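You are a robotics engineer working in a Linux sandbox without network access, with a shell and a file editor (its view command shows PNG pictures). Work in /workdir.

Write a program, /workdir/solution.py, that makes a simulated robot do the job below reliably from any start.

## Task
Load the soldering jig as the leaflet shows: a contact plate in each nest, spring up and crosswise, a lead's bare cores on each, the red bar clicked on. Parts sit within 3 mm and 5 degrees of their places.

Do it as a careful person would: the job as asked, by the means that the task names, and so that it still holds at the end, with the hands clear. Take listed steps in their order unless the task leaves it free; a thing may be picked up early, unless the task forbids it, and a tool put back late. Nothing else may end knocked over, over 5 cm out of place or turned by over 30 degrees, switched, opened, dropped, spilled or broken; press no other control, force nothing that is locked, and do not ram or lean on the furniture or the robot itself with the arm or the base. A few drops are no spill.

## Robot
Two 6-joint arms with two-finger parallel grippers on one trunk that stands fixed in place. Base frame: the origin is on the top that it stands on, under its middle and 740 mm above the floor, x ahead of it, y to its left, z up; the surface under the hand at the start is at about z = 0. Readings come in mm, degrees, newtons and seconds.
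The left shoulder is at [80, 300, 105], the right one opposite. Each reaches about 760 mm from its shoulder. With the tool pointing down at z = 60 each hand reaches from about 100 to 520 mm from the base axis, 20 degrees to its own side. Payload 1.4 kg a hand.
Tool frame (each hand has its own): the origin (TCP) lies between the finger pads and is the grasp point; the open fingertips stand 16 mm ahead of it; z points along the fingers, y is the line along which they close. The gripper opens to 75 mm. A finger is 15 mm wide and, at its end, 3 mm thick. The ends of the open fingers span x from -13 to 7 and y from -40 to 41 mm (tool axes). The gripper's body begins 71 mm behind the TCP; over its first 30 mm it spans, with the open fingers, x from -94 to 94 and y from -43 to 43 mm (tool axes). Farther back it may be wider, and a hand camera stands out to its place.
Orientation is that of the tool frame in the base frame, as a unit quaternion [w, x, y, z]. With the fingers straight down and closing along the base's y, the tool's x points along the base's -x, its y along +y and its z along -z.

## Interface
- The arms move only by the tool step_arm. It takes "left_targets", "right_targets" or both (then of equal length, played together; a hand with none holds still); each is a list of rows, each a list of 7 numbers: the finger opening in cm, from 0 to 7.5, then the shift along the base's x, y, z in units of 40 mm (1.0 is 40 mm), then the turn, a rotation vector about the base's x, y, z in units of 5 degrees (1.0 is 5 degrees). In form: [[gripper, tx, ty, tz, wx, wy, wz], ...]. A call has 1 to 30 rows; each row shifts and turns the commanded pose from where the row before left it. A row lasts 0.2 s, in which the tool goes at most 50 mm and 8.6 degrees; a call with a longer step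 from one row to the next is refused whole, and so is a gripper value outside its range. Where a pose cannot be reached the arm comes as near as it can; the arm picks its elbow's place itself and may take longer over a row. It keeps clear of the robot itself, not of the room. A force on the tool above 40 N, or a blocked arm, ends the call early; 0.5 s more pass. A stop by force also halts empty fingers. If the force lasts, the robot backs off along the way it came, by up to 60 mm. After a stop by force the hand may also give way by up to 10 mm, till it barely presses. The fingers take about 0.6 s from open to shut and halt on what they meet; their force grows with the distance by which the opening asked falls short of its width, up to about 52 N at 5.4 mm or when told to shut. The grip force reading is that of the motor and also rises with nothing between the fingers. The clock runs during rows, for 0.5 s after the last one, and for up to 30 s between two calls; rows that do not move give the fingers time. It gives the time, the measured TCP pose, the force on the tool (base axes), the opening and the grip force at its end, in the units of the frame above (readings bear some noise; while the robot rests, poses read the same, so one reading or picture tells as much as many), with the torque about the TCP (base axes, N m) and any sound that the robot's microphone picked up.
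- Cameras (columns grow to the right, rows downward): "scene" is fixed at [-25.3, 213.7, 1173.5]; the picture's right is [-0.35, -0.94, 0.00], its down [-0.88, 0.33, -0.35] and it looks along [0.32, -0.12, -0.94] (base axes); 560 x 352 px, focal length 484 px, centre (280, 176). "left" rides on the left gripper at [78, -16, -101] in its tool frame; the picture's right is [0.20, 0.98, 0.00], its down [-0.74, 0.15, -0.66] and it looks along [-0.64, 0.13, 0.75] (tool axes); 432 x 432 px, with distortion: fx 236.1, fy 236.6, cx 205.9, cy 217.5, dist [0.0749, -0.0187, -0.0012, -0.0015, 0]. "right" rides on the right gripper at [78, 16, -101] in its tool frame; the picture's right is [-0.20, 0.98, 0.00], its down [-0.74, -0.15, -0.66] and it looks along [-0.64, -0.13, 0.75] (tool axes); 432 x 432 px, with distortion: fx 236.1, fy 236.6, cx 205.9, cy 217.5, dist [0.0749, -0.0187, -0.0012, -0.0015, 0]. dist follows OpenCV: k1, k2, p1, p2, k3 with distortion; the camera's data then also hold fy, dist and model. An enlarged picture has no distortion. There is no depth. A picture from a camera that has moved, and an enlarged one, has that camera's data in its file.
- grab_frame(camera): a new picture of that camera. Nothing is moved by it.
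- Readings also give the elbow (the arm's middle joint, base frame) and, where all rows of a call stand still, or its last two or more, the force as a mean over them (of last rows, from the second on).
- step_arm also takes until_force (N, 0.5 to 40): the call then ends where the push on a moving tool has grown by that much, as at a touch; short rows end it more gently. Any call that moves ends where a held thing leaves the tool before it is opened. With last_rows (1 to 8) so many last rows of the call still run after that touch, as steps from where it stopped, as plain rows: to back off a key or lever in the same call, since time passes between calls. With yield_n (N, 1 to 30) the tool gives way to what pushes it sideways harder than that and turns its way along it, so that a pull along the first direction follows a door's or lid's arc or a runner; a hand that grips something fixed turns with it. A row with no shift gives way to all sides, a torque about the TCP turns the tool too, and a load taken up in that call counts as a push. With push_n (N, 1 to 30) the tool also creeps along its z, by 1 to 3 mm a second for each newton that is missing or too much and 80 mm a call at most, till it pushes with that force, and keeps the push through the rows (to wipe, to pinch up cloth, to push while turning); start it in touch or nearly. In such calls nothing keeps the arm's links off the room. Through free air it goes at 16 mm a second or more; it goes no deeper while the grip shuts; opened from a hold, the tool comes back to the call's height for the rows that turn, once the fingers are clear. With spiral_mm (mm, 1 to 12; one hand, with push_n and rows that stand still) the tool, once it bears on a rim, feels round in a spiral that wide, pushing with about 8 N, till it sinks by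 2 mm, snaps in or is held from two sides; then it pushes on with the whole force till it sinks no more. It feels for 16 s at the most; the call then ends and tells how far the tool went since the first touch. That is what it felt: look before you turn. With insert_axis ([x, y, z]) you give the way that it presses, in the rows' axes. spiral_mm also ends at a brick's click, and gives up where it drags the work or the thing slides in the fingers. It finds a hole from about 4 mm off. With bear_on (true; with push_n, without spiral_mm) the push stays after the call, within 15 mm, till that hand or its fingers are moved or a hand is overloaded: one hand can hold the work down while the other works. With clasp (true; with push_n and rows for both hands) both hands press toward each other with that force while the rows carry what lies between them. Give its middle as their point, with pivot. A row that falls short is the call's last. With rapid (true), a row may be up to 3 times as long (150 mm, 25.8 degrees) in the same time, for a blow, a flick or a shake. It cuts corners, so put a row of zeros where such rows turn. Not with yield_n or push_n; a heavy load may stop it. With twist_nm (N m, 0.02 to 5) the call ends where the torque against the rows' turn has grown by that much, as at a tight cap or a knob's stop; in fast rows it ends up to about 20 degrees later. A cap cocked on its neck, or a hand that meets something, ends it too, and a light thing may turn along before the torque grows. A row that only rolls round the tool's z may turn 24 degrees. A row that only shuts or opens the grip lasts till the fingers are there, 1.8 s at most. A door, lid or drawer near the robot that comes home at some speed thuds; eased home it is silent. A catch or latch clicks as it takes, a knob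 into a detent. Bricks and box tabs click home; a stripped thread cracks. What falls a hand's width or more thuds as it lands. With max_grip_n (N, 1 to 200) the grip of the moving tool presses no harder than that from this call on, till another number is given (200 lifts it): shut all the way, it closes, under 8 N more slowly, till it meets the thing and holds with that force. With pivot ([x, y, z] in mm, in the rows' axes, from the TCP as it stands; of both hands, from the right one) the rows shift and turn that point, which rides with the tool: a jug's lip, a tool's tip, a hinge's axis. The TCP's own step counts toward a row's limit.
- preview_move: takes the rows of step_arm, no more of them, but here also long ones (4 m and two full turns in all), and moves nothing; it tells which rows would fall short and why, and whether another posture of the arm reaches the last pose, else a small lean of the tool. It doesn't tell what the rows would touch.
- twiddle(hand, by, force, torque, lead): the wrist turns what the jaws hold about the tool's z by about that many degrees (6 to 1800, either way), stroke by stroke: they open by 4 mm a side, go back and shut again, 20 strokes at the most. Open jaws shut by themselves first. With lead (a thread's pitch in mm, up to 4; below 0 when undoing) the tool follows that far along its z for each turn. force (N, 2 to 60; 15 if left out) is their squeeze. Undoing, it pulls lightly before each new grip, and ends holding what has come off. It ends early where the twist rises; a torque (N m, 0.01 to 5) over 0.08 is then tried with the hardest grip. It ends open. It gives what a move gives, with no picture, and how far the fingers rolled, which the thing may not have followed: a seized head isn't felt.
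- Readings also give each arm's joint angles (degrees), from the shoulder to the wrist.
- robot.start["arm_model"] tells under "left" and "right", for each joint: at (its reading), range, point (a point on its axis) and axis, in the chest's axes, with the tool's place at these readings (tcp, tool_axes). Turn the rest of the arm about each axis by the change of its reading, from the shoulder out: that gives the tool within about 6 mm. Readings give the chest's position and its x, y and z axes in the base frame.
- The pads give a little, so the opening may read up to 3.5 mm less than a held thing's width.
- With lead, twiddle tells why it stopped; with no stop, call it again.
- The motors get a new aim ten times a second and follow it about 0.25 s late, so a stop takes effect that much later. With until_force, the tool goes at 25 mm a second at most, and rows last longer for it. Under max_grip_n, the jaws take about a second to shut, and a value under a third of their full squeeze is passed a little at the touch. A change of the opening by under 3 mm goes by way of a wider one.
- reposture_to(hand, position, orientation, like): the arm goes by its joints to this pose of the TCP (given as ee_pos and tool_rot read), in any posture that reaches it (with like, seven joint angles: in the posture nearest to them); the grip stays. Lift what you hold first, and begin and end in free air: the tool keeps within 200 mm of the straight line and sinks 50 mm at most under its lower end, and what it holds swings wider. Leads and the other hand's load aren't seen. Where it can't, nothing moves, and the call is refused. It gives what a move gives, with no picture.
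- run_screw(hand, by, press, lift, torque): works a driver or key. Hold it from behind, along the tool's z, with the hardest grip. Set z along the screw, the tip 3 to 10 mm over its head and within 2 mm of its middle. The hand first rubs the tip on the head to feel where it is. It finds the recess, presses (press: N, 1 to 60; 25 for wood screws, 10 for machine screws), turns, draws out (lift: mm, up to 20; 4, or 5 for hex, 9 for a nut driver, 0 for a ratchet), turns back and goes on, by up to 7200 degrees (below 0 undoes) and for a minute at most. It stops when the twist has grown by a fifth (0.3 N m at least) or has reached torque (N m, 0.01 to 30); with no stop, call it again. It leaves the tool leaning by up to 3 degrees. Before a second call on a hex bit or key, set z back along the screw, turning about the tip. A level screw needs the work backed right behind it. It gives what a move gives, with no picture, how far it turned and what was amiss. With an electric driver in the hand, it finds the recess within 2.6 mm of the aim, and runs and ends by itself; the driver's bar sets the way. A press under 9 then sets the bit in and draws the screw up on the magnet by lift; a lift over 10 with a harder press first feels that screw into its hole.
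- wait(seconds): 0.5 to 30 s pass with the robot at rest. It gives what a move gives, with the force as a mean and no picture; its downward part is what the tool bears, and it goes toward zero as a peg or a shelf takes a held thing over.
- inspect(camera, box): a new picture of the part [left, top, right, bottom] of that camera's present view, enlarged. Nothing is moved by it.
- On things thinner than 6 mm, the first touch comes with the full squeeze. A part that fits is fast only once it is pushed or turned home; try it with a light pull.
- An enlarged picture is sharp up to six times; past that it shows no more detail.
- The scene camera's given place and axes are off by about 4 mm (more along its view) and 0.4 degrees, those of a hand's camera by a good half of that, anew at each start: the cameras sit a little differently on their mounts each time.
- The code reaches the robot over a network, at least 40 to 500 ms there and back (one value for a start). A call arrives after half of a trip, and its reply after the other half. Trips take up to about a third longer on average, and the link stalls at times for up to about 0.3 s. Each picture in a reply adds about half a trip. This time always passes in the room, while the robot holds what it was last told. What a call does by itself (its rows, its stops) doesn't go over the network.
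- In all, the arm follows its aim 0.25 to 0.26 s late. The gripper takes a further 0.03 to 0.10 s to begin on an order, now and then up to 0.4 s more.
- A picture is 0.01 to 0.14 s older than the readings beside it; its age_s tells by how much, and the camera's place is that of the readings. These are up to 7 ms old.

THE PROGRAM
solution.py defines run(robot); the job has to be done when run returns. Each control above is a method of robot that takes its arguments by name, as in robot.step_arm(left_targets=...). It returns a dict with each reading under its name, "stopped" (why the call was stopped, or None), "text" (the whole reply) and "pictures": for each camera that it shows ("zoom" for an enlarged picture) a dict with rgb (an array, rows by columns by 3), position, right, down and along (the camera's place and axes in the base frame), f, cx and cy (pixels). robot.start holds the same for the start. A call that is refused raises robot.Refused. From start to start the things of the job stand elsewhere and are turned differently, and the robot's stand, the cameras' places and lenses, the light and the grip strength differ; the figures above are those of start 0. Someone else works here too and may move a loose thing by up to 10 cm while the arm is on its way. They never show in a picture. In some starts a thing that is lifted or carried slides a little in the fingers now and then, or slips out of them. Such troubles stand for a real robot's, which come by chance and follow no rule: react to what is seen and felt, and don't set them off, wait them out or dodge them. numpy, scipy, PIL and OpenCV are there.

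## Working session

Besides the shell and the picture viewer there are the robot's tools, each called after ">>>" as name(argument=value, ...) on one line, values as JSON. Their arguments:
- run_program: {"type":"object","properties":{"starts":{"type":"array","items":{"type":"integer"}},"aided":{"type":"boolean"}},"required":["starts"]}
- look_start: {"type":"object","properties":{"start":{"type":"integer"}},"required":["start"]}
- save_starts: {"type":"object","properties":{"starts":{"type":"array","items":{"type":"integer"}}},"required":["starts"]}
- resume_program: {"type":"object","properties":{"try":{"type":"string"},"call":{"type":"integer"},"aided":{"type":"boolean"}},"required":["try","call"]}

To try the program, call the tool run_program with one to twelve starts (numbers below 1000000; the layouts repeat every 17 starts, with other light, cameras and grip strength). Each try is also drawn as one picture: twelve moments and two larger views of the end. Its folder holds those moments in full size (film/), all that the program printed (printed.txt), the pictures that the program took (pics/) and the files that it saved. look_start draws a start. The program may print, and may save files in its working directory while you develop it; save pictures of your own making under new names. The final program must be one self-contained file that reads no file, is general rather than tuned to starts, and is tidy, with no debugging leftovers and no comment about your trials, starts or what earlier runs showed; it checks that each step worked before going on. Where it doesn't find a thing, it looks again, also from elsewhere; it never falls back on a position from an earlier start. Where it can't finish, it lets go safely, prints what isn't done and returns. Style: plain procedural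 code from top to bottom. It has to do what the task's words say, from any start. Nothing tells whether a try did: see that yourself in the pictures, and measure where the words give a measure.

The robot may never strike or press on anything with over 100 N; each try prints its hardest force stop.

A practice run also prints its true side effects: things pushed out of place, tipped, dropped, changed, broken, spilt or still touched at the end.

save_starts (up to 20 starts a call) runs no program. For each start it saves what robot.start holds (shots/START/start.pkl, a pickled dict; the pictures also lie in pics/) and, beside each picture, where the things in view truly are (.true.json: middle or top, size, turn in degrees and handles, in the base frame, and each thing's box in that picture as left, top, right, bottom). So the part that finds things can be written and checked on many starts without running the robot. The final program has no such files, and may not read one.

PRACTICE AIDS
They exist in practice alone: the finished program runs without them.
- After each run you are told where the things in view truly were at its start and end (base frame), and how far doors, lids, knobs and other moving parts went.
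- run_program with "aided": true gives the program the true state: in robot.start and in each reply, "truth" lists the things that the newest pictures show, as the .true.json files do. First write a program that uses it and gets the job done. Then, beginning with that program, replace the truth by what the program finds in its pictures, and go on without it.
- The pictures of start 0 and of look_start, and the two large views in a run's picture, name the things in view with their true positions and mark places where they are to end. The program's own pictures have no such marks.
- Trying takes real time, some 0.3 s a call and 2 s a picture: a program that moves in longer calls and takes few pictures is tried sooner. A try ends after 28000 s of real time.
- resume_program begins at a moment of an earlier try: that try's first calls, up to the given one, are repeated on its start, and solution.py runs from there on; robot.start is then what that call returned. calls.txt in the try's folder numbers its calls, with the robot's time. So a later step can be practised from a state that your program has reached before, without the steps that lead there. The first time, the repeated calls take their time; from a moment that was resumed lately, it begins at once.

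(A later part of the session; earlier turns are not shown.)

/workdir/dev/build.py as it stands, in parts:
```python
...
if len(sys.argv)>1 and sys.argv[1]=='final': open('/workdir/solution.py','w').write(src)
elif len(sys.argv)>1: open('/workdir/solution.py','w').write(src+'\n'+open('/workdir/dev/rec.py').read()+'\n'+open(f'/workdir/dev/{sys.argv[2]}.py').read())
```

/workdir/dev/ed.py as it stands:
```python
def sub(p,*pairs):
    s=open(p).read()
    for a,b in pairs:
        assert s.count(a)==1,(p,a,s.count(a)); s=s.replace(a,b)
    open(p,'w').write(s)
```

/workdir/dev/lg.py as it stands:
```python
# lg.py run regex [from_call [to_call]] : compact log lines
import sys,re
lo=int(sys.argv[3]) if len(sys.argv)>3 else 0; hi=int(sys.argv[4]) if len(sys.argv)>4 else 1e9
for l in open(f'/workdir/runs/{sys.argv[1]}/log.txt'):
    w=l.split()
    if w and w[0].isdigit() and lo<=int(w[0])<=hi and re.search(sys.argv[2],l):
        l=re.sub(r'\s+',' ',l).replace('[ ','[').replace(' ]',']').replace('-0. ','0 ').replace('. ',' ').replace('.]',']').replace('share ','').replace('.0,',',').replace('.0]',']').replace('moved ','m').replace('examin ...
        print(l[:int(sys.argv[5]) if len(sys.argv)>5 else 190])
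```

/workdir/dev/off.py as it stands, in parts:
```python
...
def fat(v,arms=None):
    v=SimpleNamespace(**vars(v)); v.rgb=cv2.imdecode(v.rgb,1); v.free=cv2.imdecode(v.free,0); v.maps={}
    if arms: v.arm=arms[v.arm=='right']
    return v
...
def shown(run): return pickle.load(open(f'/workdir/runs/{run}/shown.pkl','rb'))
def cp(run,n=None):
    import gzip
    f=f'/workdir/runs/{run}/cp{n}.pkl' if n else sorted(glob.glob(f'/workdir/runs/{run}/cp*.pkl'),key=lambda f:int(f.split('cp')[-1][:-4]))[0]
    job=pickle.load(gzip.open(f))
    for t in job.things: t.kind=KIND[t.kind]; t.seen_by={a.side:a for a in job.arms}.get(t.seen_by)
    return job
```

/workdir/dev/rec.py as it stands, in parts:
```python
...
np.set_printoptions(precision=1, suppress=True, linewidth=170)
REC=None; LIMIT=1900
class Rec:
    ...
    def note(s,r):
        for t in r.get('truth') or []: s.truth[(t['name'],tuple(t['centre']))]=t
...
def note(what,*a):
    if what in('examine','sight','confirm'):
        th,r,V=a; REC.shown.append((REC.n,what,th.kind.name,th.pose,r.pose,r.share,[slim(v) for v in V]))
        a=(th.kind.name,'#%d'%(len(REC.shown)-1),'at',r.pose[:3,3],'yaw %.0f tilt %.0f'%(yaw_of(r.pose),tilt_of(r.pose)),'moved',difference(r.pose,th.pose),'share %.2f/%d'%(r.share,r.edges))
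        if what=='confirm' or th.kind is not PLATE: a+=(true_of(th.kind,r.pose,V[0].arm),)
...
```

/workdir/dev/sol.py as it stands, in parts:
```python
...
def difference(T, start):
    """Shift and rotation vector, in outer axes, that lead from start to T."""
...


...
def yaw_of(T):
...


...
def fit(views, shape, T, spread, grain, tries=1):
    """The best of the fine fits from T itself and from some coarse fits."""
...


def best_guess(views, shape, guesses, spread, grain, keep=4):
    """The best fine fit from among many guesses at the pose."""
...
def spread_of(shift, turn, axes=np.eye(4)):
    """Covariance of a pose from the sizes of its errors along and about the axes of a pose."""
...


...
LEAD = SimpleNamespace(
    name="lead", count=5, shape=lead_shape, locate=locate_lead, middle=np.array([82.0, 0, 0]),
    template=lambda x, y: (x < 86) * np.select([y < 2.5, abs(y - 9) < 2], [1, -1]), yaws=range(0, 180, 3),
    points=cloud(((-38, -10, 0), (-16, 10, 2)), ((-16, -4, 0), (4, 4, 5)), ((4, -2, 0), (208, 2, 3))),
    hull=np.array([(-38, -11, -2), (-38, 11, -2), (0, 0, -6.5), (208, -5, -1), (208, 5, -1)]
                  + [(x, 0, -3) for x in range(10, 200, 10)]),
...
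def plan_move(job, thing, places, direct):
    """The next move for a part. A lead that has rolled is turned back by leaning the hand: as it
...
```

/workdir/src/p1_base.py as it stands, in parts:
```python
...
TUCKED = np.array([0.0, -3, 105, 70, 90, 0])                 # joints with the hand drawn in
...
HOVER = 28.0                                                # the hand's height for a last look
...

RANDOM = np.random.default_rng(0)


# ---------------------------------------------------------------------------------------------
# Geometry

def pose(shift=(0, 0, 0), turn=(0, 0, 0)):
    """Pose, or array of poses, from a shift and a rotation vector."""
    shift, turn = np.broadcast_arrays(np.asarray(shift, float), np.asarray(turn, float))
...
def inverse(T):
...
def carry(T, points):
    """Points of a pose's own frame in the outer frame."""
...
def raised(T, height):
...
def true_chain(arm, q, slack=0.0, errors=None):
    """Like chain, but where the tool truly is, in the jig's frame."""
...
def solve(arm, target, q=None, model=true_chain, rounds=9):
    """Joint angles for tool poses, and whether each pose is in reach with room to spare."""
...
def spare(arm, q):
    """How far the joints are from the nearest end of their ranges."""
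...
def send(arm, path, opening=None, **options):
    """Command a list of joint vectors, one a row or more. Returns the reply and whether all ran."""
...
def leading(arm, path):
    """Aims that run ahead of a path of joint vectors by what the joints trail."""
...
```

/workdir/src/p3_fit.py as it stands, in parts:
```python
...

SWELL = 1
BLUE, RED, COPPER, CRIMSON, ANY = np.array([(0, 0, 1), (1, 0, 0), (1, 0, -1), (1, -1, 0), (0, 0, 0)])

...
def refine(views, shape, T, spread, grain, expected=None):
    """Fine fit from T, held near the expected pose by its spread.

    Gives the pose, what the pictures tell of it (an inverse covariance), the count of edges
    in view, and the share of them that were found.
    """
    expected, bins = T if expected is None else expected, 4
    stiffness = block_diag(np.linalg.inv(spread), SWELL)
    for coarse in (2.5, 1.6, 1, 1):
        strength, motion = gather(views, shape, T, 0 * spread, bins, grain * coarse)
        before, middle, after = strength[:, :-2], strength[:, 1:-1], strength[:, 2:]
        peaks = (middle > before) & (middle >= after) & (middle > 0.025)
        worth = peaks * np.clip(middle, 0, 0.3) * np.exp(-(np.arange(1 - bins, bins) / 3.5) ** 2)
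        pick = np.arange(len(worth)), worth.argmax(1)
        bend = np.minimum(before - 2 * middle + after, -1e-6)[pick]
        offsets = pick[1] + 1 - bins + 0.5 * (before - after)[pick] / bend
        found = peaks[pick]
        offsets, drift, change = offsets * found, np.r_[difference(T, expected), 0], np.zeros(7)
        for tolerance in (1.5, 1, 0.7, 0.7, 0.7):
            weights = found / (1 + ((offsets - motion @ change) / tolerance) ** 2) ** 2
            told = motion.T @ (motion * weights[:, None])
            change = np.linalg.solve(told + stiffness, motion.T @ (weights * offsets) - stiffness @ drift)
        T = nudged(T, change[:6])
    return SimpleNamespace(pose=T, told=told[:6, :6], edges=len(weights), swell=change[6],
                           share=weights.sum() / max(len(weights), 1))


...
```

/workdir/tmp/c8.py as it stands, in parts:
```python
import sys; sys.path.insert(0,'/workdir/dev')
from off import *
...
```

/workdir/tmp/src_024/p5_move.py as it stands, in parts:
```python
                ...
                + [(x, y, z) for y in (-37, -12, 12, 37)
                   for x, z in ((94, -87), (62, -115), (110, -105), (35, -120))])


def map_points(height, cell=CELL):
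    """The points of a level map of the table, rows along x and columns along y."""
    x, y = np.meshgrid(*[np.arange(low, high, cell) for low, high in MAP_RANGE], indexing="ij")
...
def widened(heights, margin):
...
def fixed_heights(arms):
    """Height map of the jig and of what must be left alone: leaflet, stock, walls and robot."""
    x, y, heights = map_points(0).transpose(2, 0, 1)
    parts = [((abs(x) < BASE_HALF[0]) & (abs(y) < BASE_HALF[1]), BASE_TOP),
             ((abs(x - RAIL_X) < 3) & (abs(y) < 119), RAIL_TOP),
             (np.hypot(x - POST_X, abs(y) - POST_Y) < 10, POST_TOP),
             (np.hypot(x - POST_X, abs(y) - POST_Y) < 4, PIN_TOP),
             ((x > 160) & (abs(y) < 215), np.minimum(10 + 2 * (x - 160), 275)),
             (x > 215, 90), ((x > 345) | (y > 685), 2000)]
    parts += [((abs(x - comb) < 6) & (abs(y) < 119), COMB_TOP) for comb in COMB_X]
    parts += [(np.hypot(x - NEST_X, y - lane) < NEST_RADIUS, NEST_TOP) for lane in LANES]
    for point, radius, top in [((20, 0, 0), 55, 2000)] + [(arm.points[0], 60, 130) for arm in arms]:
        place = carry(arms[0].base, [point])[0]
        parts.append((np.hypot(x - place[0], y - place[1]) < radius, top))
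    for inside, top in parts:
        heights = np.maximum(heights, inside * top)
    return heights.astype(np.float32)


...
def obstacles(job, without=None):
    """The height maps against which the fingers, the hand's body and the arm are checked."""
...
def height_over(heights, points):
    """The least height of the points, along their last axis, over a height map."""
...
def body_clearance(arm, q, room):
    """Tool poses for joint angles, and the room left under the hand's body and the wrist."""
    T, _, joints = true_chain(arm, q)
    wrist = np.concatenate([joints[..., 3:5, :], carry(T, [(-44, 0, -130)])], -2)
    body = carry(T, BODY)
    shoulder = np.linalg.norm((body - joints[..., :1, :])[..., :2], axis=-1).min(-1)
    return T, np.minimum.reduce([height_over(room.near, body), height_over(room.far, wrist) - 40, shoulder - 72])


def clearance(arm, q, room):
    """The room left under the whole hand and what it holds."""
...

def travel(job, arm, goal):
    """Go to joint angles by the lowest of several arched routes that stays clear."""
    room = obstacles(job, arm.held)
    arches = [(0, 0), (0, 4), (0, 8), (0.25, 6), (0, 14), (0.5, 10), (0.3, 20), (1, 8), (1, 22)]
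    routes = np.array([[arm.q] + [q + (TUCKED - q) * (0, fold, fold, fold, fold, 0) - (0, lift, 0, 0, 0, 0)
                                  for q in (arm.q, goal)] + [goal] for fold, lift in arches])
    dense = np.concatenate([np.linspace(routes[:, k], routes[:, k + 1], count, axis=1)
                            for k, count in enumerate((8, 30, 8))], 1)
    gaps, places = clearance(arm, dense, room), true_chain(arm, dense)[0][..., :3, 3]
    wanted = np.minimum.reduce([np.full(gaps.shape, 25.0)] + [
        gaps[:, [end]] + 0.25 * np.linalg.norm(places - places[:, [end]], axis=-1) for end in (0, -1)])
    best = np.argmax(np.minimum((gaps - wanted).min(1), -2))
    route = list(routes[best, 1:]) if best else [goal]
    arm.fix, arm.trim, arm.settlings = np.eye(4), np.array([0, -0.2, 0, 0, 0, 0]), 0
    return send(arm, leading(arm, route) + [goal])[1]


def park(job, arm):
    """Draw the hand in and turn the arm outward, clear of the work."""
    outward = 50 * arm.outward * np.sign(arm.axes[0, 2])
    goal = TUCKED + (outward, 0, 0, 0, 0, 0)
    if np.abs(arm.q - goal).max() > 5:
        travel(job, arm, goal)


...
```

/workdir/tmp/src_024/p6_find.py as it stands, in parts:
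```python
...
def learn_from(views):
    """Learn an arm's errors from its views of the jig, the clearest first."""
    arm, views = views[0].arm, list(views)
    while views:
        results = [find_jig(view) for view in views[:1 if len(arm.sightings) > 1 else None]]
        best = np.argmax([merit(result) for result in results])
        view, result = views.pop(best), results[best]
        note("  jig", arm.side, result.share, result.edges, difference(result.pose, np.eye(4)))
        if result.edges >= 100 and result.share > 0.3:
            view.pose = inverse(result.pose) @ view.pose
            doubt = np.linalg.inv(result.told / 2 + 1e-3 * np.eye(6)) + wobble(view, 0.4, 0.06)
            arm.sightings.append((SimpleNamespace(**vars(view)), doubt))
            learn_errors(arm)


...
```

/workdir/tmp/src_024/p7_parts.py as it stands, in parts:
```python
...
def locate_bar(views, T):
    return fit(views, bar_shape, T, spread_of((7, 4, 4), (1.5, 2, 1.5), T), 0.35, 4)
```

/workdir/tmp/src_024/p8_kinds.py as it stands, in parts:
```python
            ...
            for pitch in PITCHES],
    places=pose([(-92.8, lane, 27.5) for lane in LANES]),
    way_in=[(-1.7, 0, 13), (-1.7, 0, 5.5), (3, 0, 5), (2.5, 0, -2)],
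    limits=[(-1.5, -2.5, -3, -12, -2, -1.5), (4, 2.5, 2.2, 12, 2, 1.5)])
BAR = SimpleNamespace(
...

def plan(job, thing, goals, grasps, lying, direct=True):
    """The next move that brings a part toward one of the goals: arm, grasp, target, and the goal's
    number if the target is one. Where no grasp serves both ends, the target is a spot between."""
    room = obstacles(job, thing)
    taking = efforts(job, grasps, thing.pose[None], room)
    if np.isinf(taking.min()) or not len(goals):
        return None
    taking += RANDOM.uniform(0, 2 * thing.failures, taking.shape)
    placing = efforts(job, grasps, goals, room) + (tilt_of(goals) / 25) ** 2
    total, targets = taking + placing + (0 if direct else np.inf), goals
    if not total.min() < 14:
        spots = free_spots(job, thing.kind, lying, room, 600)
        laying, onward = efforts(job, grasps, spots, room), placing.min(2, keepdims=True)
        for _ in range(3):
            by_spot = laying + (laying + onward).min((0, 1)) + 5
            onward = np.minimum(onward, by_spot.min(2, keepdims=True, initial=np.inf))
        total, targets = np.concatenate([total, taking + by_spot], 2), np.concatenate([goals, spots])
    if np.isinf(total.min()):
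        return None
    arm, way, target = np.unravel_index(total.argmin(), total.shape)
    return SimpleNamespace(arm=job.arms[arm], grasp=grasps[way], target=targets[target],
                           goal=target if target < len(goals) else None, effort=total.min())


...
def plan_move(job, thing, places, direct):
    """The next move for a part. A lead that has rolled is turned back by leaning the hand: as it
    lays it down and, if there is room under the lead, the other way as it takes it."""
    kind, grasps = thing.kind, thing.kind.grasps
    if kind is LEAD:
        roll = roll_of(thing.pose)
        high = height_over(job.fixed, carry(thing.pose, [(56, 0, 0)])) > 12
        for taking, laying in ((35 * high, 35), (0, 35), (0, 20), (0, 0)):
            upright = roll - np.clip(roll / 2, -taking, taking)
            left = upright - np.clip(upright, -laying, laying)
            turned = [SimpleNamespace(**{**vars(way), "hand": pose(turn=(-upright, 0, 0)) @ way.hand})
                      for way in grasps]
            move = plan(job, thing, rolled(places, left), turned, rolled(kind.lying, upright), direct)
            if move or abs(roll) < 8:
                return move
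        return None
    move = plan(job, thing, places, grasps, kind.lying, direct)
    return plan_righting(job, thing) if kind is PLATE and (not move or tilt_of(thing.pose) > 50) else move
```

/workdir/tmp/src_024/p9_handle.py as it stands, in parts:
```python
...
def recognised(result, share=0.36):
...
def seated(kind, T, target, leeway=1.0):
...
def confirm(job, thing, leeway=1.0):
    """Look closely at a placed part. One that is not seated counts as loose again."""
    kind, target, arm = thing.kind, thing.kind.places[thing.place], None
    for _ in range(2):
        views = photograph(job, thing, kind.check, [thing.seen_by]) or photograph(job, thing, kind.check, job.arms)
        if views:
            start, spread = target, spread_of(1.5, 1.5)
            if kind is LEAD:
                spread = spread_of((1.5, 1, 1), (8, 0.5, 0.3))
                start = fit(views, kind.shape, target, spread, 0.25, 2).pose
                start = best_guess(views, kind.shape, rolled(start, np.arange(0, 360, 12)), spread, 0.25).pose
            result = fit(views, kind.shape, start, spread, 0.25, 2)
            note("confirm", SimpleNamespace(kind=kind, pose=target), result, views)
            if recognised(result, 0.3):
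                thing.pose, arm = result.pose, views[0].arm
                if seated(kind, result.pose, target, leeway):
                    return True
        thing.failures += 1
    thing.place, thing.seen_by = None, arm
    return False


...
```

```bash
cd /workdir; cp -r src tmp/src_025; cat > tmp/e1.py <<'EOF'
import sys; sys.path.insert(0,'/workdir/dev')
from ed import sub
s=open('/workdir/src/p5_move.py').read()
a=s.index('def travel('); b=s.index('def park(')
s=s[:a]+'''def arched(start, goal, ends):
    """Corners of routes between two sets of joint angles. For each end of a route, ends tells how
    far the arm folds and lifts there, and which part of the way shoulder and wrist have turned."""
    fold, lift, swing, roll = np.moveaxis(ends[..., None], -2, 0)
    q = np.array([start, goal])
    aloft = q + fold * (TUCKED - q) * (0, 1, 1, 1, 1, 0) - lift * np.eye(6)[1]
    turned = aloft + (q[::-1] - q) * (swing * np.eye(6)[0] + roll * np.eye(6)[5])
    return np.stack(np.broadcast_arrays(start, aloft[:, 0], turned[:, 0], turned[:, 1], aloft[:, 1], goal), 1)


def find_route(arm, goal, room):
    """The corners of a low route to joint angles that stays clear, or None if there is none."""
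    for ends in (PLAIN_ARCHES, ODD_ARCHES):
        routes = arched(arm.q, goal, ends)
        legs = np.abs(np.diff(routes, axis=1) * (1, 1, 1, 1, 1, 0.5)).max((0, 2))
        dense = np.concatenate([np.linspace(routes[:, k], routes[:, k + 1], int(leg / 3.5) + 2, axis=1)
                                for k, leg in enumerate(legs)], 1)
        gaps, places = clearance(arm, dense, room), true_chain(arm, dense)[0][..., :3, 3]
        wanted = np.minimum.reduce([np.full(gaps.shape, 25.0)] + [
            gaps[:, [end]] + 0.25 * np.linalg.norm(places - places[:, [end]], axis=-1) for end in (0, -1)])
        safe = (gaps > np.minimum(wanted - 6, 10)).all(1) & (spare(arm, routes[:, 1:-1]).min(1) > 0)
        if safe.any():
            route = routes[np.argmax(np.where(safe, np.minimum((gaps - wanted).min(1), -2), -np.inf))]
            return [q for last, q in zip(route, route[1:-1]) if np.abs(q - last).max() > 0.1] + [goal]
    return None


def travel(job, arm, goal):
    """Go to joint angles by a clear route. Returns whether the arm got there."""
    route = find_route(arm, goal, obstacles(job, arm.held))
    if route is None:
        note("NO ROUTE", arm.side, arm.q, goal, bool(arm.held))
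        return False
    arm.fix, arm.trim, arm.settlings = np.eye(4), np.array([0, -0.2, 0, 0, 0, 0]), 0
    return send(arm, leading(arm, route) + [goal])[1]


'''+s[b:]
open('/workdir/src/p5_move.py','w').write(s)
sub('/workdir/src/p5_move.py',
('''                   for x, z in ((94, -87), (62, -115), (110, -105), (35, -120))])
''','''                   for x, z in ((94, -87), (62, -115), (110, -105), (35, -120))])
PLAIN_ARCHES = np.array([[(fold, lift, 0, 0)] * 2 for fold, lift in (
    (0, 0), (0, 4), (0, 8), (0.25, 6), (0, 14), (0.5, 10), (0.3, 20), (1, 8), (1, 22))])
ODD_ARCHES = RANDOM.uniform((-0.3, 3, -0.4, -0.6), (1.4, 24, 1, 1.3), (120, 2, 4)).clip(0, (1, 24, 1, 1))
'''),
('''((x > 160) & (abs(y) < 215), np''','''((x > 160) & (abs(y) < 235), np'''),
('''    for point, radius, top in [((20, 0, 0), 55, 2000)] + [(arm.points[0], 60, 130) for arm in arms]:
        place = carry(arms[0].base, [point])[0]
        parts.append((np.hypot(x - place[0], y - place[1]) < radius, top))
''','''    posts = carry(arms[0].base, [(20, 0, 0)] + [arm.points[0] for arm in arms])
    parts += [(np.hypot(x - post[0], y - post[1]) < 57, 2000) for post in posts]
'''),
('''    """Tool poses for joint angles, and the room left under the hand's body and the wrist."""''',
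 '''    """Tool poses for joint angles, and the room that the hand's body and the wrist have left
    over the table and beside the arm's own shoulder and the other one."""'''),
('''    shoulder = np.linalg.norm((body - joints[..., :1, :])[..., :2], axis=-1).min(-1)
    return T, np.minimum.reduce([height_over(room.near, body), height_over(room.far, wrist) - 40, shoulder - 72])
''','''    shoulders = carry(arm.base, arm.points[0] * [(1, 1, 1), (1, -1, 1)])
    beside = [np.linalg.norm((body - shoulder)[..., :2], axis=-1).min(-1) - margin
              for shoulder, margin in zip(shoulders, (72, 110))]
    return T, np.minimum.reduce([height_over(room.near, body), height_over(room.far, wrist) - 40] + beside)
'''))
sub('/workdir/src/p8_kinds.py',
('''def plan(job, thing, goals''','''def can_carry(arm, thing, way, target, room):
    """Whether there is a clear route for a part from where it lies to a target."""
    start, goal = solve(arm, raised(np.array([thing.pose, target]), HOVER) @ way.hand)[0]
    return find_route(altered(arm, q=start, held=thing, grip=inverse(way.hand), opening=0), goal, room) is not None


def plan(job, thing, goals'''),
('''        total, targets = np.concatenate([total, taking + by_spot], 2), np.concatenate([goals, spots])
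    if np.isinf(total.min()):
        return None
    arm, way, target = np.unravel_index(total.argmin(), total.shape)
    return SimpleNamespace(arm=job.arms[arm], grasp=grasps[way], target=targets[target],
                           goal=target if target < len(goals) else None, effort=total.min())
''','''        by_spot += np.linalg.norm(spots[:, :3, 3] - thing.pose[:3, 3], axis=1) / 400
        total, targets = np.concatenate([total, taking + by_spot], 2), np.concatenate([goals, spots])
    for _ in range(15):
        arm, way, target = np.unravel_index(total.argmin(), total.shape)
        if np.isinf(total.min()):
            break
        if can_carry(job.arms[arm], thing, grasps[way], targets[target], room):
            return SimpleNamespace(arm=job.arms[arm], grasp=grasps[way], target=targets[target],
                                   goal=target if target < len(goals) else None, effort=total.min())
        note("cannot carry", arm, way, target, total.min())
        total[arm, :, target] += 3
        total[arm, way, target] = np.inf
    return None
'''),
('''            turned = [SimpleNamespace(**{**vars(way), "hand": pose(turn=(-upright, 0, 0)) @ way.hand})
                      for way in grasps]
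''','''            turned = [altered(way, hand=pose(turn=(-upright, 0, 0)) @ way.hand) for way in grasps]
'''))
sub('/workdir/src/p1_base.py',
('''RANDOM = np.random.default_rng(0)

''','''RANDOM = np.random.default_rng(0)


def altered(record, **changes):
    """A copy of a record with some of its fields changed."""
    return SimpleNamespace(**{**vars(record), **changes})

'''))
sub('/workdir/src/p6_find.py',('SimpleNamespace(**vars(view))','altered(view)'))
sub('/workdir/src/p3_fit.py',('SWELL = 1\n',''),('np.linalg.inv(spread), SWELL)','np.linalg.inv(spread), 1)'),
(''', edges=len(weights), swell=change[6],
''',''', edges=len(weights),
'''))
sub('/workdir/dev/rec.py',('LIMIT=1900','LIMIT=3200'))
EOF
python3 tmp/e1.py; cat tmp/p.py; cat tmp/c6.py; cat tmp/c8.py
```

```text
# planner over all layouts, from truth
import sys; sys.path.insert(0,'/workdir/dev')
from off import *
for s in map(int,sys.argv[1:]):
    T={}
    for f in glob.glob(f'shots/{s}/**/*.true.json',recursive=True):
        d=json.load(open(f)); d=d if isinstance(d,list) else d.get('things',d)
        for t in d: T[(t['name'],tuple(t['centre']))]=t
    T=list(T.values()); tin=[t for t in T if 'tin' in t['name']]
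    o=np.array([tin[0]['centre'][0]-253,tin[0]['centre'][1]+510,0]) if tin else {0:(377,0,0),10:(327,0,0),16:(327,-50,0)}[s]
    class R: start=pickle.load(open(f'shots/{s}/start.pkl','rb'))
    job=new_job(R)
    for a in job.arms: a.base=pose(-np.array(o))
    job.fixed=fixed_heights(job.arms); job.far=widened(job.fixed,46); job.boards=np.zeros_like(job.fixed); job.unseen=job.fixed>9999
    for t in T:
        P=pose(np.array(t['centre'])-o,(0,0,t['yaw']))
        k=PLATE if 'contact' in t['name'] else LEAD if 'stripped' in t['name'] else BAR if 'clamp bar' in t['name'] else None
        if k: job.things.append(SimpleNamespace(kind=k,place=None,failures=0,pose=P@{'plate':pose((0,0,-7)),'lead':pose(turn=(0,0,90))@pose((-83.3,0,0)),'bar':pose((0,0,-14))}[k.name]))
        elif 'rack' in t['name'] or 'board' in t['name']:
            h=np.array(t['size'])/2; L=carry(inverse(P),map_points(0)); job.boards[(abs(L[...,:2])<h[:2]).all(-1)]=18
    out=[]; t0=time.time()
    for k in (PLATE,LEAD,BAR):
        L=[t for t in job.things if t.kind is k]; free=list(range(len(k.places)))
        for th in L:
            st=''
            for n in range(5):
                idx=free
                m=plan_move(job,th,k.places[idx],True)
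                if m is None: st+='FAIL'; break
                th.pose=m.target; st+=m.arm.side[0].upper()+'%.0f'%m.effort
                if m.goal is not None: st+='>%d'%idx[m.goal]; free.remove(idx[m.goal]); break
            out.append(st)
        out.append('|')
        if k is not BAR: out.append(str([round(float(min(viewing_postures(job,a,th,k.check)[1] for a in job.arms))) if th.pose[2,3]>21.9 else -1 for th in L]))
    print(s,o[:2],*out,'%.0fs'%(time.time()-t0),flush=True)
import sys; sys.path.insert(0,'/workdir/dev')
from off import *
import re
R={}
for run in sys.argv[1:]:
    tr={int(m[1]):m[2] for l in open(f'runs/{run}/log.txt') for m in [re.search(r'confirm lead #(\d+).*TRUE \[\s*[\d.,]+\s+[-\d.,]+\s+(\d+)',l)] if m}
    for i,(n,what,k,T0,T,share,V) in enumerate(shown(run)):
        if k=='lead' and what=='confirm':
            V=[fat(v) for v in V]; target=pose((-92.8,T0[1,3],29.2))
            spread = spread_of((2.5, 0.3, 1.5), (8, 0.5, 0.3))
            start = fit(V, lead_shape, target, spread, 0.25, 3).pose
            start = best_guess(V, lead_shape, rolled(start, np.arange(0, 360, 12)), spread, 0.25).pose
            r = fit(V, lead_shape, start, spread, 0.25, 2); d=difference(r.pose,target)
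            R.setdefault(tr.get(i),[]).append((r.share,*d[:5],int(run[-2:].strip('t')),i))
for k,v in R.items():
    v=np.array(v); print('TRUE z',k,len(v)); print(np.percentile(v[:,:6],[0,5,50,95,100],axis=0).round(2))
    if k!='27': print(v.round(1)[:14])
    else: print(v[(abs(v[:,4])>12)|(v[:,3]>1.1)|(v[:,0]<.33)].round(2))
import sys; sys.path.insert(0,'/workdir/dev')
from off import *
R={}
for run in sys.argv[1:]:
    for i,(n,what,k,T0,T,share,V) in enumerate(shown(run)):
        if k=='bar' and what=='examine' or k=='plate' and what=='confirm' and i%2:
            V=[fat(v) for v in V]; out=[]
            for sw in (1e6,1):
                sol.SWELL=sw
                r=locate_bar(V,T0) if k=='bar' else fit(V,plate_shape,T0,spread_of(1.5,1.5),.25,2)
                d=difference(r.pose,T0); out+=[r.share,r.pose[2,3],tilt_of(r.pose)]+([] if k=='bar' else [*d[:2],d[5]])
            R.setdefault(k,[]).append(out+[r.swell])
print(np.array(R['bar']).round(2)); print(np.percentile(R['plate'],[0,10,50,90,100],axis=0).round(2))
```

```bash
cd /workdir; python3 - <<'EOF'
import sys; sys.path.insert(0,'/workdir/dev')
from ed import sub
sub('/workdir/src/p5_move.py',('gaps, places = clearance(arm, dense, room), true','gaps, places = clearance(arm, dense, room).clip(-40), true'))
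EOF
cat > tmp/r3.py <<'EOF'
import sys,gzip; sys.path.insert(0,'/workdir/dev')
from off import *
job=cp('024_start3',273)
job.fixed=fixed_heights(job.arms); job.far=widened(job.fixed,46)
arm=job.arms[0]; th=[t for t in job.things if t.kind is LEAD and t.seen_by][0]
way=min(LEAD.grasps,key=lambda w:np.abs(difference(w.hand,pose(turn=(0,180,0)))[:3]-(115.6,0,11.8)).sum())
arm.q=solve(arm,raised(th.pose@way.hand,28))[0]; arm.held=th; arm.grip=inverse(way.hand); arm.opening=0
goal=solve(arm,pose((10.9,-367.8,40.5),(0,0,-169))@way.hand)[0]; print(arm.q,goal)
room=obstacles(job,th)
t0=time.time(); r=find_route(arm,goal,room); print(time.time()-t0, r)
arm.held=None
sol.note=print
for k in range(3):
    t0=time.time(); m=plan_move(job,th,LEAD.places,True); print(time.time()-t0,m.arm.side,m.goal,m.effort,m.target[:3,3],yaw_of(m.target))
EOF
python3 tmp/r3.py; (python3 tmp/p.py 0 1 2 3 4 5 6 7 8 > tmp/pa.txt &  python3 tmp/p.py 9 10 11 12 13 14 15 16 > tmp/pb.txt; wait); cat tmp/pa.txt tmp/pb.txt
```

```text
[-60.45  39.59  67.07  60.11  74.39 -59.07] [ 66.43  51.74  44.4   76.96 108.5   73.95]
1.4302959442138672 [array([-60.45, -12.22, 105.  ,  70.  ,  90.  , -59.07]), array([-35.01, -12.22, 105.  ,  70.  ,  90.  ,   4.51]), array([ 10.73,  22.57,  62.76,  74.85, 102.89,  73.95]), array([ 66.43,  22.57,  62.76,  74.85, 102.89,  73.95]), array([ 66.43,  51.74,  44.4 ,  76.96, 108.5 ,  73.95])]
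16.705960512161255 left None 26.02482662150605 [-35.24 483.27   6.5 ] 179.7656934353306
16.185098886489868 left None 26.459328384118923 [-21.58 484.64   6.5 ] -177.9481150277265
10.949814319610596 left None 26.717589829681902 [-63.65 513.92   6.5 ] -171.88446641944626
0 (377, 0) L2>4 R3>0 R5>1 L5>3 R6>2 | [3, 3, 3, 3, 3] L2>4 L5>3 R14R2>0 R9>1 L4>2 | [3, 3, 3, 3, 3] R4>1 | 39s
1 [377. 150.] L2>4 L2>3 L2>2 L2>1 L4>0 | [3, 3, 3, 4, 3] L5>4 L4>3 L3>2 L13L2>1 L3>0 | [3, 3, 3, 3, 3] R9L1>0 | 40s
2 [327.  50.] R3>0 L1>4 R3>1 L4>2 R7>3 | [2, 2, 3, 2, 2] L12L2>4 L3>3 L3>2 L4>1 L8>0 | [3, 3, 3, 3, 3] R4>1 | 41s
3 [377. 250.] L3>0 L7>4 L2>2 L2>3 L2>1 | [3, 3, 3, 3, 3] L6>3 L15L3>4 L3>2 L3>1 L3>0 | [3, 3, 3, 4, 4] R8L1>0 | 44s
4 [377. 250.] L2>2 L5>4 L2>3 L2>1 R9L2>0 | [2, 2, 2, 2, 2] L6>3 L2>2 L3>4 L3>1 | [3, 3, 3, 3] R8L1>0 | 38s
5 [377. 250.] L2>4 L2>3 L2>2 L2>1 L3>0 | [2, 2, 2, 2, 2] L17L3>3 L6>2 L7>4 L3>1 L3>0 | [3, 3, 3, 3, 3] L6>0 | 40s
6 [ 327. -100.] R1>0 R1>1 R3>2 R2>3 | [3, 3, 3, 3] L5>4 R2>0 L14L4>3 L8>2 | [3, 4, 3, 3] R1>1 | 50s
7 [327. 200.] L2>2 L2>4 L1>3 L1>1 | [2, 2, 2, 2] L2>4 L3>3 L3>2 L3>1 | [3, 3, 3, 3] R8L1>0 | 37s
8 [377. 250.] L2>2 R8L2>4 | [2, 2] L6>3 L3>4 L3>2 L3>1 L5>0 | [3, 3, 3, 3, 3] L11>0 | 25s
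9 [377. 250.] L3>0 L2>2 L3>1 L2>4 | [2, 2, 2, 2] L6>3 L4>4 L18L2>2 L3>1 L21L3>0 | [3, 3, 3, 2, 3] R11L1>1 | 42s
10 (327, 0) FAIL R1>0 R2>1 R8L2>4 L7>3 | [-1, 2, 2, 2, 3] L2>4 L3>3 L4>2 L8>1 L17>0 | [3, 3, 3, 3, 3] R3>0 | 41s
11 [327.  50.] R9L2>4 R11L2>3 R2>0 | [2, 2, 3] L2>4 L3>3 L3>2 L2>1 | [3, 3, 3, 3] R4>0 | 43s
12 [377. 250.] L2>4 L2>2 L7>0 L2>3 L2>1 | [2, 2, 2, 2, 2] L5>3 L5>2 L4>4 L15L2>1 | [3, 3, 3, 3] L8>0 | 36s
13 [377. 150.] R9L2>4 L2>3 R10L2>2 | [3, 3, 3] L2>4 L3>3 L3>2 L3>1 L4>0 | [3, 3, 3, 3, 3] R12>1 | 46s
14 [377. 250.] L2>2 L2>4 L2>3 L2>1 L2>0 | [3, 3, 3, 3, 3] L11>0 L7>3 L6>4 L6>2 L5>1 | [4, 3, 3, 3, 4] R8L1>0 | 31s
15 [327. 200.] L1>3 L3>2 R10L1>4 L1>1 | [2, 2, 2, 2] L5>4 L3>3 L3>2 L3>1 L10>0 | [3, 3, 3, 4, 4] R8L1>0 | 56s
16 (327, -50) R4>0 R1>1 R3>2 R5>3 | [2, 2, 3, 3] L2>4 L4>3 L6>2 L7>1 L14>0 | [3, 3, 3, 3, 3] R1>1 | 40s
```

```bash
cd /workdir; python3 - <<'EOF'
import sys; sys.path.insert(0,'/workdir/dev')
from ed import sub
sub('/workdir/src/p7_parts.py',('''    return fit(views, bar_shape, T, spread_of((7, 4, 4), (1.5, 2, 1.5), T), 0.35, 4)
''','''    """The bar's pose: first the line that it lies on, then where along that."""
    first = fit(views, bar_shape, T, spread_of((7, 4, 4), (1.5, 2, 1.5), T), 0.35, 4)
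    guesses = first.pose @ pose(np.outer(np.arange(-75, 76, 3), (1, 0, 0)))
    T = best_guess(views, bar_shape, guesses, spread_of((2, 1, 2), (1, 1, 0.5), T), 0.35).pose
    return max(first, fit(views, bar_shape, T, spread_of(3, 1, T), 0.35, 2), key=merit)
'''))
EOF
cat > tmp/c8.py <<'EOF'
import sys; sys.path.insert(0,'/workdir/dev')
from off import *
for run in sys.argv[1:]:
    for i,(n,what,k,T0,T,share,V) in enumerate(shown(run)):
        if k=='bar' and what=='examine':
            V=[fat(v) for v in V]; r=locate_bar(V,T0)
            print(run,i,'%.2f -> %.2f/%d'%(share,r.share,r.edges),r.pose[:3,3],difference(r.pose,T))
EOF
ls runs | tail -30 | tr '\n' ' '; (python3 tmp/c6.py 024_start3 024_start8 024_start52 024_start60 024_start62 023_start34 > tmp/pa.txt & python3 tmp/c8.py $(for r in runs/02[234]_*; do [ -f $r/shown.pkl ] && basename $r; done) > tmp/pb.txt; wait); cat tmp/pa.txt tmp/pb.txt
```

```text
017_start4 017_start6 018_start12 018_start5 019_start12 020_start12 021_start1 021_start2 022_start34 022_start37 022_start38 022_start40 022_start41 022_start44 022_start47 022_start49 023_start3 023_start34 023_start40 024_start3 024_start40 024_start51 024_start52 024_start53 024_start56 024_start60 024_start62 024_start65 024_start67 024_start8 TRUE z 29 12
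[[ 0.3  -6.43 -0.28  1.78 -1.48  0.25]
 [ 0.38 -6.15 -0.25  1.85 -1.36  0.4 ]
 [ 0.53 -3.6  -0.09  2.2   1.18  0.65]
 [ 0.6  -1.04  0.17  2.47 44.71  0.94]
 [ 0.61  0.06  0.17  2.53 87.08  0.99]]
[[  0.5  -5.4   0.1   2.5   9.1   0.8   3.   49. ]
 [  0.5  -5.9  -0.1   2.4   8.4   0.6   3.   63. ]
 [  0.6  -1.9  -0.3   1.8  -1.5   0.6   3.   70. ]
 [  0.3   0.1   0.1   2.1  87.1   0.3   3.   83. ]
 [  0.4  -4.9   0.2   2.3   7.6   0.7   3.   84. ]
 [  0.5  -5.8  -0.2   2.3  -1.3   0.9   3.   86. ]
 [  0.6  -2.3  -0.2   1.9   0.    0.5   3.   87. ]
 [  0.4  -5.    0.2   2.3   1.2   0.9   3.  115. ]
 [  0.5  -6.4   0.1   2.2  10.    0.6   3.  116. ]
 [  0.6  -2.2  -0.1   2.    1.2   1.    3.  119. ]
 [  0.6  -2.3  -0.1   2.    0.8   0.7   3.  135. ]
 [  0.6  -2.1  -0.2   2.2   0.    0.5   3.  136. ]]
TRUE z 27 60
[[ 0.41 -2.01 -0.17 -1.74 -6.51 -0.03]
 [ 0.44 -1.68 -0.1  -1.21 -1.16  0.01]
 [ 0.52  0.15 -0.04 -0.15  0.56  0.24]
 [ 0.6   0.52  0.06  0.76  5.21  0.51]
 [ 0.64  1.18  0.08  1.17 16.45  0.73]]
[[ 0.53  0.5   0.02 -0.59 16.45  0.19  8.   77.  ]
 [ 0.47 -0.28  0.08  1.17  4.9   0.51  8.   85.  ]]
TRUE z 30 2
[[  0.48  -1.46  -0.29   2.49 -42.71   0.19]
 [  0.48  -1.45  -0.28   2.51 -42.62   0.19]
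 [  0.49  -1.41  -0.24   2.66 -41.88   0.23]
 [  0.49  -1.36  -0.2    2.81 -41.14   0.27]
 [  0.49  -1.35  -0.19   2.83 -41.06   0.28]]
[[  0.5  -1.4  -0.3   2.8 -42.7   0.2   8.   69. ]
 [  0.5  -1.5  -0.2   2.5 -41.1   0.3   8.   70. ]]
022_start37 76 0.54 -> 0.55/420 [-101.63 -447.73    5.03] [ 0.   -0.06  0.25 -0.16 -0.07  0.02]
022_start37 82 0.58 -> 0.60/394 [-204.7  -243.93    1.73] [ 0.04  0.28 -0.91  0.43 -0.71  0.03]
022_start38 108 0.13 -> 0.16/354 [ -65.04 -450.44   -1.73] [-58.7   28.27   9.63   1.3   -1.07   0.13]
022_start38 109 0.09 -> 0.64/346 [ -72.5  -461.42    1.48] [-57.51  24.42  -5.87   0.96  -0.59   3.99]
022_start38 110 0.56 -> 0.64/396 [ -71.82 -462.31    2.27] [-0.07 -0.28  0.71 -0.66  0.46 -0.  ]
022_start38 111 0.50 -> 0.62/318 [ -72.69 -463.8     0.06] [-0.67  0.57  0.74  0.4  -0.32 -0.01]
022_start41 90 0.44 -> 0.51/409 [  -0.85 -428.27    6.35] [0.38 0.81 1.99 5.59 0.64 0.01]
022_start44 141 0.48 -> 0.64/398 [ -29.54 -412.13    3.16] [-0.22  0.48  1.19  1.39 -0.06  0.13]
022_start47 136 0.47 -> 0.55/398 [  19.22 -433.83   -3.91] [-0.07  0.35  1.09  0.65 -0.7   0.01]
022_start47 143 0.38 -> 0.38/397 [22.49  0.3  32.56] [-0.45 -0.09  0.54  0.06  0.87 -0.02]
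022_start47 144 0.40 -> 0.37/397 [22.85 -0.01 31.88] [-0.36 -0.13  0.13  0.17  0.99  0.06]
022_start49 154 0.45 -> 0.56/393 [ -51.08 -423.88    0.74] [-0.41  0.34 -0.02  2.12 -0.1   0.06]
022_start49 155 0.57 -> 0.69/356 [ -48.02 -423.54   -0.01] [ 0.15 -0.32 -0.25 -1.24 -0.15  0.23]
023_start34 101 0.52 -> 0.54/374 [  58.02 -451.4    -2.28] [-0.09  0.12 -1.41 -0.86  1.35  0.15]
024_start3 89 0.49 -> 0.60/403 [-103.44 -449.45    0.83] [-0.42  0.4   2.35  1.24  0.09  0.1 ]
024_start3 94 0.53 -> 0.58/416 [-190.29 -241.05    3.49] [-0.03  0.41  0.45 -0.16 -0.53  0.03]
024_start3 147 0.12 -> 0.11/298 [-113.88  342.08   24.2 ] [ 0.04 45.84  4.48  1.63 -0.42 -2.51]
024_start52 93 0.50 -> 0.67/396 [-155.36 -350.65    2.26] [-0.02 -0.32  0.67 -0.96 -0.01 -0.05]
024_start52 97 0.09 -> 0.10/322 [-145.28 -302.26   30.49] [ 4.91 -0.85 -4.03  0.94 -0.13  0.28]
024_start52 98 0.06 -> 0.09/302 [-109.18 -323.55   26.85] [-9.11 12.23  7.71 -1.03  0.72  0.47]
024_start52 99 0.54 -> 0.57/398 [-139.42 -341.31   -0.92] [-0.2  -0.3   0.59 -0.85 -0.19 -0.02]
024_start52 100 0.41 -> 0.48/399 [-138.93 -341.51    3.16] [-1.03  1.38  1.42  0.15 -0.33  0.27]
024_start60 100 0.35 -> 0.54/360 [-198.56 -479.55    6.78] [  2.07 -57.17   2.13   0.14  -0.68  -0.02]
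024_start60 101 0.29 -> 0.51/356 [-198.85 -479.16   10.36] [  1.84 -58.05  -1.36   0.93  -2.2    0.08]
024_start60 102 0.27 -> 0.38/356 [-197.77 -477.91    5.52] [-0.57 -0.38  0.43  0.06  1.95 -0.18]
024_start60 103 0.46 -> 0.71/361 [-197.94 -478.09    5.75] [-0.86 -0.5   0.69  0.14  2.2  -0.13]
024_start60 104 0.55 -> 0.57/309 [-199.18 -479.04    6.03] [-0.    1.1   0.87 -0.18  0.07  0.01]
024_start60 106 0.55 -> 0.69/324 [-197.76 -479.51    5.73] [-2.13  2.25  3.25  0.51  0.61  0.22]
024_start60 107 0.39 -> 0.40/378 [-196.38 -478.36    5.37] [-0.76  0.11  0.82 -0.38  0.85 -0.22]
024_start60 109 0.41 -> 0.52/307 [-197.07 -473.51   10.42] [-0.22  3.63  3.17  0.05 -0.46  0.4 ]
024_start8 110 0.42 -> 0.58/396 [   7.49 -395.55    5.88] [-3.23  0.38  3.53  0.16 -0.2   0.12]
024_start8 111 0.34 -> 0.43/380 [   6.58 -397.56    3.99] [-1.08  1.36  1.93  0.61 -0.22  0.55]
024_start8 112 0.33 -> 0.49/382 [   6.31 -398.29    4.21] [-2.86 -0.87  0.96  2.04 -0.64  0.88]
024_start8 113 0.61 -> 0.60/398 [  10.26 -398.17   -3.84] [0.01 0.1  0.17 0.31 0.01 0.  ]
024_start8 114 0.34 -> 0.56/387 [   6.66 -397.32    4.27] [-0.75  1.88  2.18 -1.51 -0.32  0.09]
024_start8 115 0.35 -> 0.59/384 [   6.06 -398.81    3.69] [-0.48  0.83  1.71 -0.07 -0.22  0.18]
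```

```bash
cd /workdir; grep -h "confirm lead" runs/024_start8/log.txt runs/024_start52/log.txt runs/024_start62/log.txt | sed 's/  */ /g' | awk '{print $5, $0}' | sed -E 's/^(#[0-9]+).*moved (\[[^]]*\]).*TRUE (.*)/\1 \2 \3/' | grep -v " t0$" | head -20; python3 - <<'EOF'
import sys; sys.path.insert(0,'/workdir/dev')
from ed import sub
sub('/workdir/src/p8_kinds.py',('(-92.8, lane, 27.5)','(-92.8, lane, 29)'),
('[(-1.7, 0, 13), (-1.7, 0, 5.5), (3, 0, 5), (2.5, 0, -2)]','[(-1.7, 0, 12), (-1.7, 0, 4.5), (3, 0, 4), (2.5, 0, -3)]'),
('[(-1.5, -2.5, -3, -12, -2, -1.5), (4, 2.5, 2.2, 12, 2, 1.5)]','[(-2.1, -2.5, -4, -12, -2, -1.5), (4, 2.5, 1.65, 12, 2, 1.5)]'))
sub('/workdir/src/p9_handle.py',
('''    kind, target, arm = thing.kind, thing.kind.places[thing.place], None
''','''    kind, target, arm, share = thing.kind, thing.kind.places[thing.place], None, 0.3
'''),
('''                spread = spread_of((1.5, 1, 1), (8, 0.5, 0.3))
                start = fit(views, kind.shape, target, spread, 0.25, 2).pose
''','''                spread = spread_of((2.5, 0.3, 1.5), (8, 0.5, 0.3))
                start = fit(views, kind.shape, target, spread, 0.25, 3).pose
'''),
('''            if recognised(result, 0.3):
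                thing.pose, arm = result.pose, views[0].arm
                if seated(kind, result.pose, target, leeway):
                    return True
''','''            if recognised(result, share):
                thing.pose, arm, share = result.pose, views[0].arm, 0.9 * result.share
                if seated(kind, result.pose, target, leeway):
                    return True
'''))
EOF
python3 dev/lg.py 024_start52 'lead|shut|lifted|grasp' 0 330 | head -60
```

```text
#69 [ -0.3 -2.8 1.1 -44.8 0.1 0.1] [364.0, 300.0, 30.0] y-90.0 t48
#70 [ -1.2 -2.6 1.3 -42.3 0.2 0.2] [364.0, 300.0, 30.0] y-90.0 t48
121 303 at grasp [-0.3 -1.3 3.5] [-0.2 0.4 -0.7] 
122 307 at grasp [-1.5 -1 -0.1] [0.8 -1.3 -1.3] 
123 309 shut 0.70 
124 311 lifted 0.70 [-1.4 1.7 -2.2] 
145 379 at grasp [1 -1.3 0.2] [-0.1 -0.5 -0.7] 
146 383 at grasp [0.4 0.3 0.9] [-0.4 0.9 -0.1] 
147 385 shut 0.80 
148 387 lifted 0.80 [0.3 -0.4 -1.6] 
175 476 at grasp [1.1 -0.3 0.1] [0.3 -1 0.1] 
176 478 shut 0.60 
177 480 lifted 0.60 [-0.2 0.5 -0.9] 
198 540 at grasp [-0.8 0.2 2.2] [0 -0.5 0.2] 
199 544 at grasp [0.6 1.2 -0.2] [0.5 -0.7 0] 
200 547 shut 0.50 
201 549 lifted 0.50 [0.2 0 -1] 
222 624 at grasp [0.1 0 1.8] [0 0.8 -0.3] 
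223 627 shut 0.80 
224 629 lifted 0.80 [-0.2 1.4 -1.7] 
234 665 at grasp [-0.2 0.2 -0.2] [-1 1.2 -0.4] 
235 667 shut 0.80 
236 669 lifted 0.80 [-0.6 0.5 -1.6] 
256 719 ex lead #40 at [-96.5 85.9 26] yaw -90 tilt 0 m[-2.5 161.9 -2 0 -0.1 -180] 0.17/334 TRUE [272, 324, 8] y-87.0 t1 
260 733 ex lead #41 at [-97.2 -90 27.8] yaw 90 tilt 90 m[-3.2 -14 -0.2 0.6 -89.9 -0.2] 0.16/334 TRUE [272, 324, 8] y-87.0 t1 
264 746 ex lead #42 at [-186.3 170.4 8.5] yaw 2 tilt 0 m[3.6 -1.3 4.5 0 0.4 -0.8] 1.07/334 TRUE [272, 324, 8] y-87.0 t1 
264 746 plan lead left 4 1.67 [-92.8 100 27.5] tilt 0 [58.6 0 11.3 0 10 0] 16 
266 760 sight lead #43 at [-187.5 170.5 8.5] yaw 3 tilt 0 m[-1.2 0.1 -0.1 0 0 0.5] 0.67/90 TRUE [272, 324, 8] y-87.0 t1 
267 767 at grasp [-0.3 1.4 0.5] [-0.2 -0.7 0.4] 
268 771 at grasp [-0.3 0.8 -0.1] [-0.2 -0.5 0.1] 
269 774 shut 5.20 
270 776 lifted 5.20 [-0.3 -1.3 -1.3] 
271 776 sight lead #44 at [-185.7 169.9 36.6] yaw 3 tilt 1 m[0 0 0.2 0 -0.5 0.1] 0.61/72 TRUE [274, 324, 37] y-87.0 t2 
274 781 sight lead #45 at [-91.8 100.4 60.7] yaw -0 tilt 2 m[0 0 -0.5 0 -0.7 0] 0.67/72 TRUE [367, 250, 63] y-90.0 t2 
281 804 sight lead #46 at [-92.5 100.4 28] yaw 0 tilt 0 m[0.1 0 -0.4 0 -0.1 -0] 0.64/71 TRUE [366, 250, 28] y-90.0 t0 
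285 812 sight lead #47 at [-92.8 100.6 27.5] yaw 0 tilt 0 m[-0.3 0.1 -0.5 0 0.1 -0] 0.63/88 TRUE [366, 250, 27] y-90.0 t0 
288 821 cf lead #48 at [-91.7 101.1 27.5] yaw -0 tilt 1 m[1.1 1.1 0 -1 0.2 -0] 0.44/71 TRUE [366, 250, 27] y-90.0 t0 
292 834 ex lead #49 at [-28 426.2 8.7] yaw 5 tilt 2 m[-12.1 -3.5 4.7 0.1 1.8 1.7] 1.05/336 TRUE [432, 581, 5] y-86.0 t1 
292 834 plan lead left 3 5.20 [-92.8 50 27.5] tilt 0 [44.4 0 11.5 -0.2 -10 0] 16 
294 844 sight lead #50 at [-27 426.1 7.9] yaw 4 tilt 2 m[1 -0.1 -0.8 0 0.3 -0.4] 0.65/85 TRUE [432, 581, 5] y-86.0 t1 
295 850 at grasp [-0.2 1.2 1.9] [-0.1 0.3 0] 
296 853 shut 4.70 
297 855 lifted 4.70 [-0.8 -1.4 -1.1] 
298 855 sight lead #51 at [-26.7 425 34.5] yaw 4 tilt 3 m[0.4 0.1 0.3 0 0.9 0.1] 0.65/66 TRUE [431, 580, 31] y-86.0 t1 
301 862 sight lead #52 at [-95.6 52 61.7] yaw -0 tilt 0 m[0.1 0.1 -0.3 0 0.5 0.2] 0.64/66 TRUE [362, 201, 64] y-90.0 t2 
312 897 sight lead #53 at [-91.4 50.5 27.1] yaw -0 tilt 0 m[0.2 0 -0.1 0 0.3 -0.1] 0.57/51 TRUE [366, 200, 30] y-90.0 t2 
316 906 sight lead #54 at [-91.7 50.5 26.9] yaw -0 tilt 0 m[-0.3 -0.1 -0.1 0 0.1 -0.2] 0.58/77 TRUE [366, 200, 27] y-90.0 t0 
319 915 cf lead #55 at [-92.4 49 27.5] yaw 0 tilt 1 m[0.4 -1 0 0.5 0.2 0.1] 0.56/70 TRUE [366, 200, 27] y-90.0 t0 
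323 930 ex lead #56 at [-84.8 301.3 23.9] yaw -5 tilt 1 m[-162.3 15.9 3.9 -1.8 0.4 -178.7] 1.04/336 TRUE [374, 443, 21] y-95.0 t0 
323 930 plan lead left 2 2.64 [-92.8 0 27.5] tilt 0 [58.6 0 11.3 -0.1 10 -0] 16 
325 941 sight lead #57 at [-86.3 300.7 23.5] yaw -5 tilt 1 m[-1.5 -0.6 -0.4 0 0 -0.4] 0.71/89 TRUE [374, 443, 21] y-95.0 t0 
326 948 at grasp [0.3 1.5 0.6] [-0.7 -0.5 -1.4] 
327 952 at grasp [0.3 0.3 0.6] [0.3 -0.2 0.4] 
328 954 shut 4.90 
329 956 lifted 4.90 [-2 -0.3 -2.1] 
330 956 sight lead #58 at [-86.1 300.3 51.8] yaw -5 tilt 0 m[0.2 -0.1 -0.1 0 -0.5 0.1] 0.67/72 TRUE [373, 443, 50] y-95.0 t0 
```

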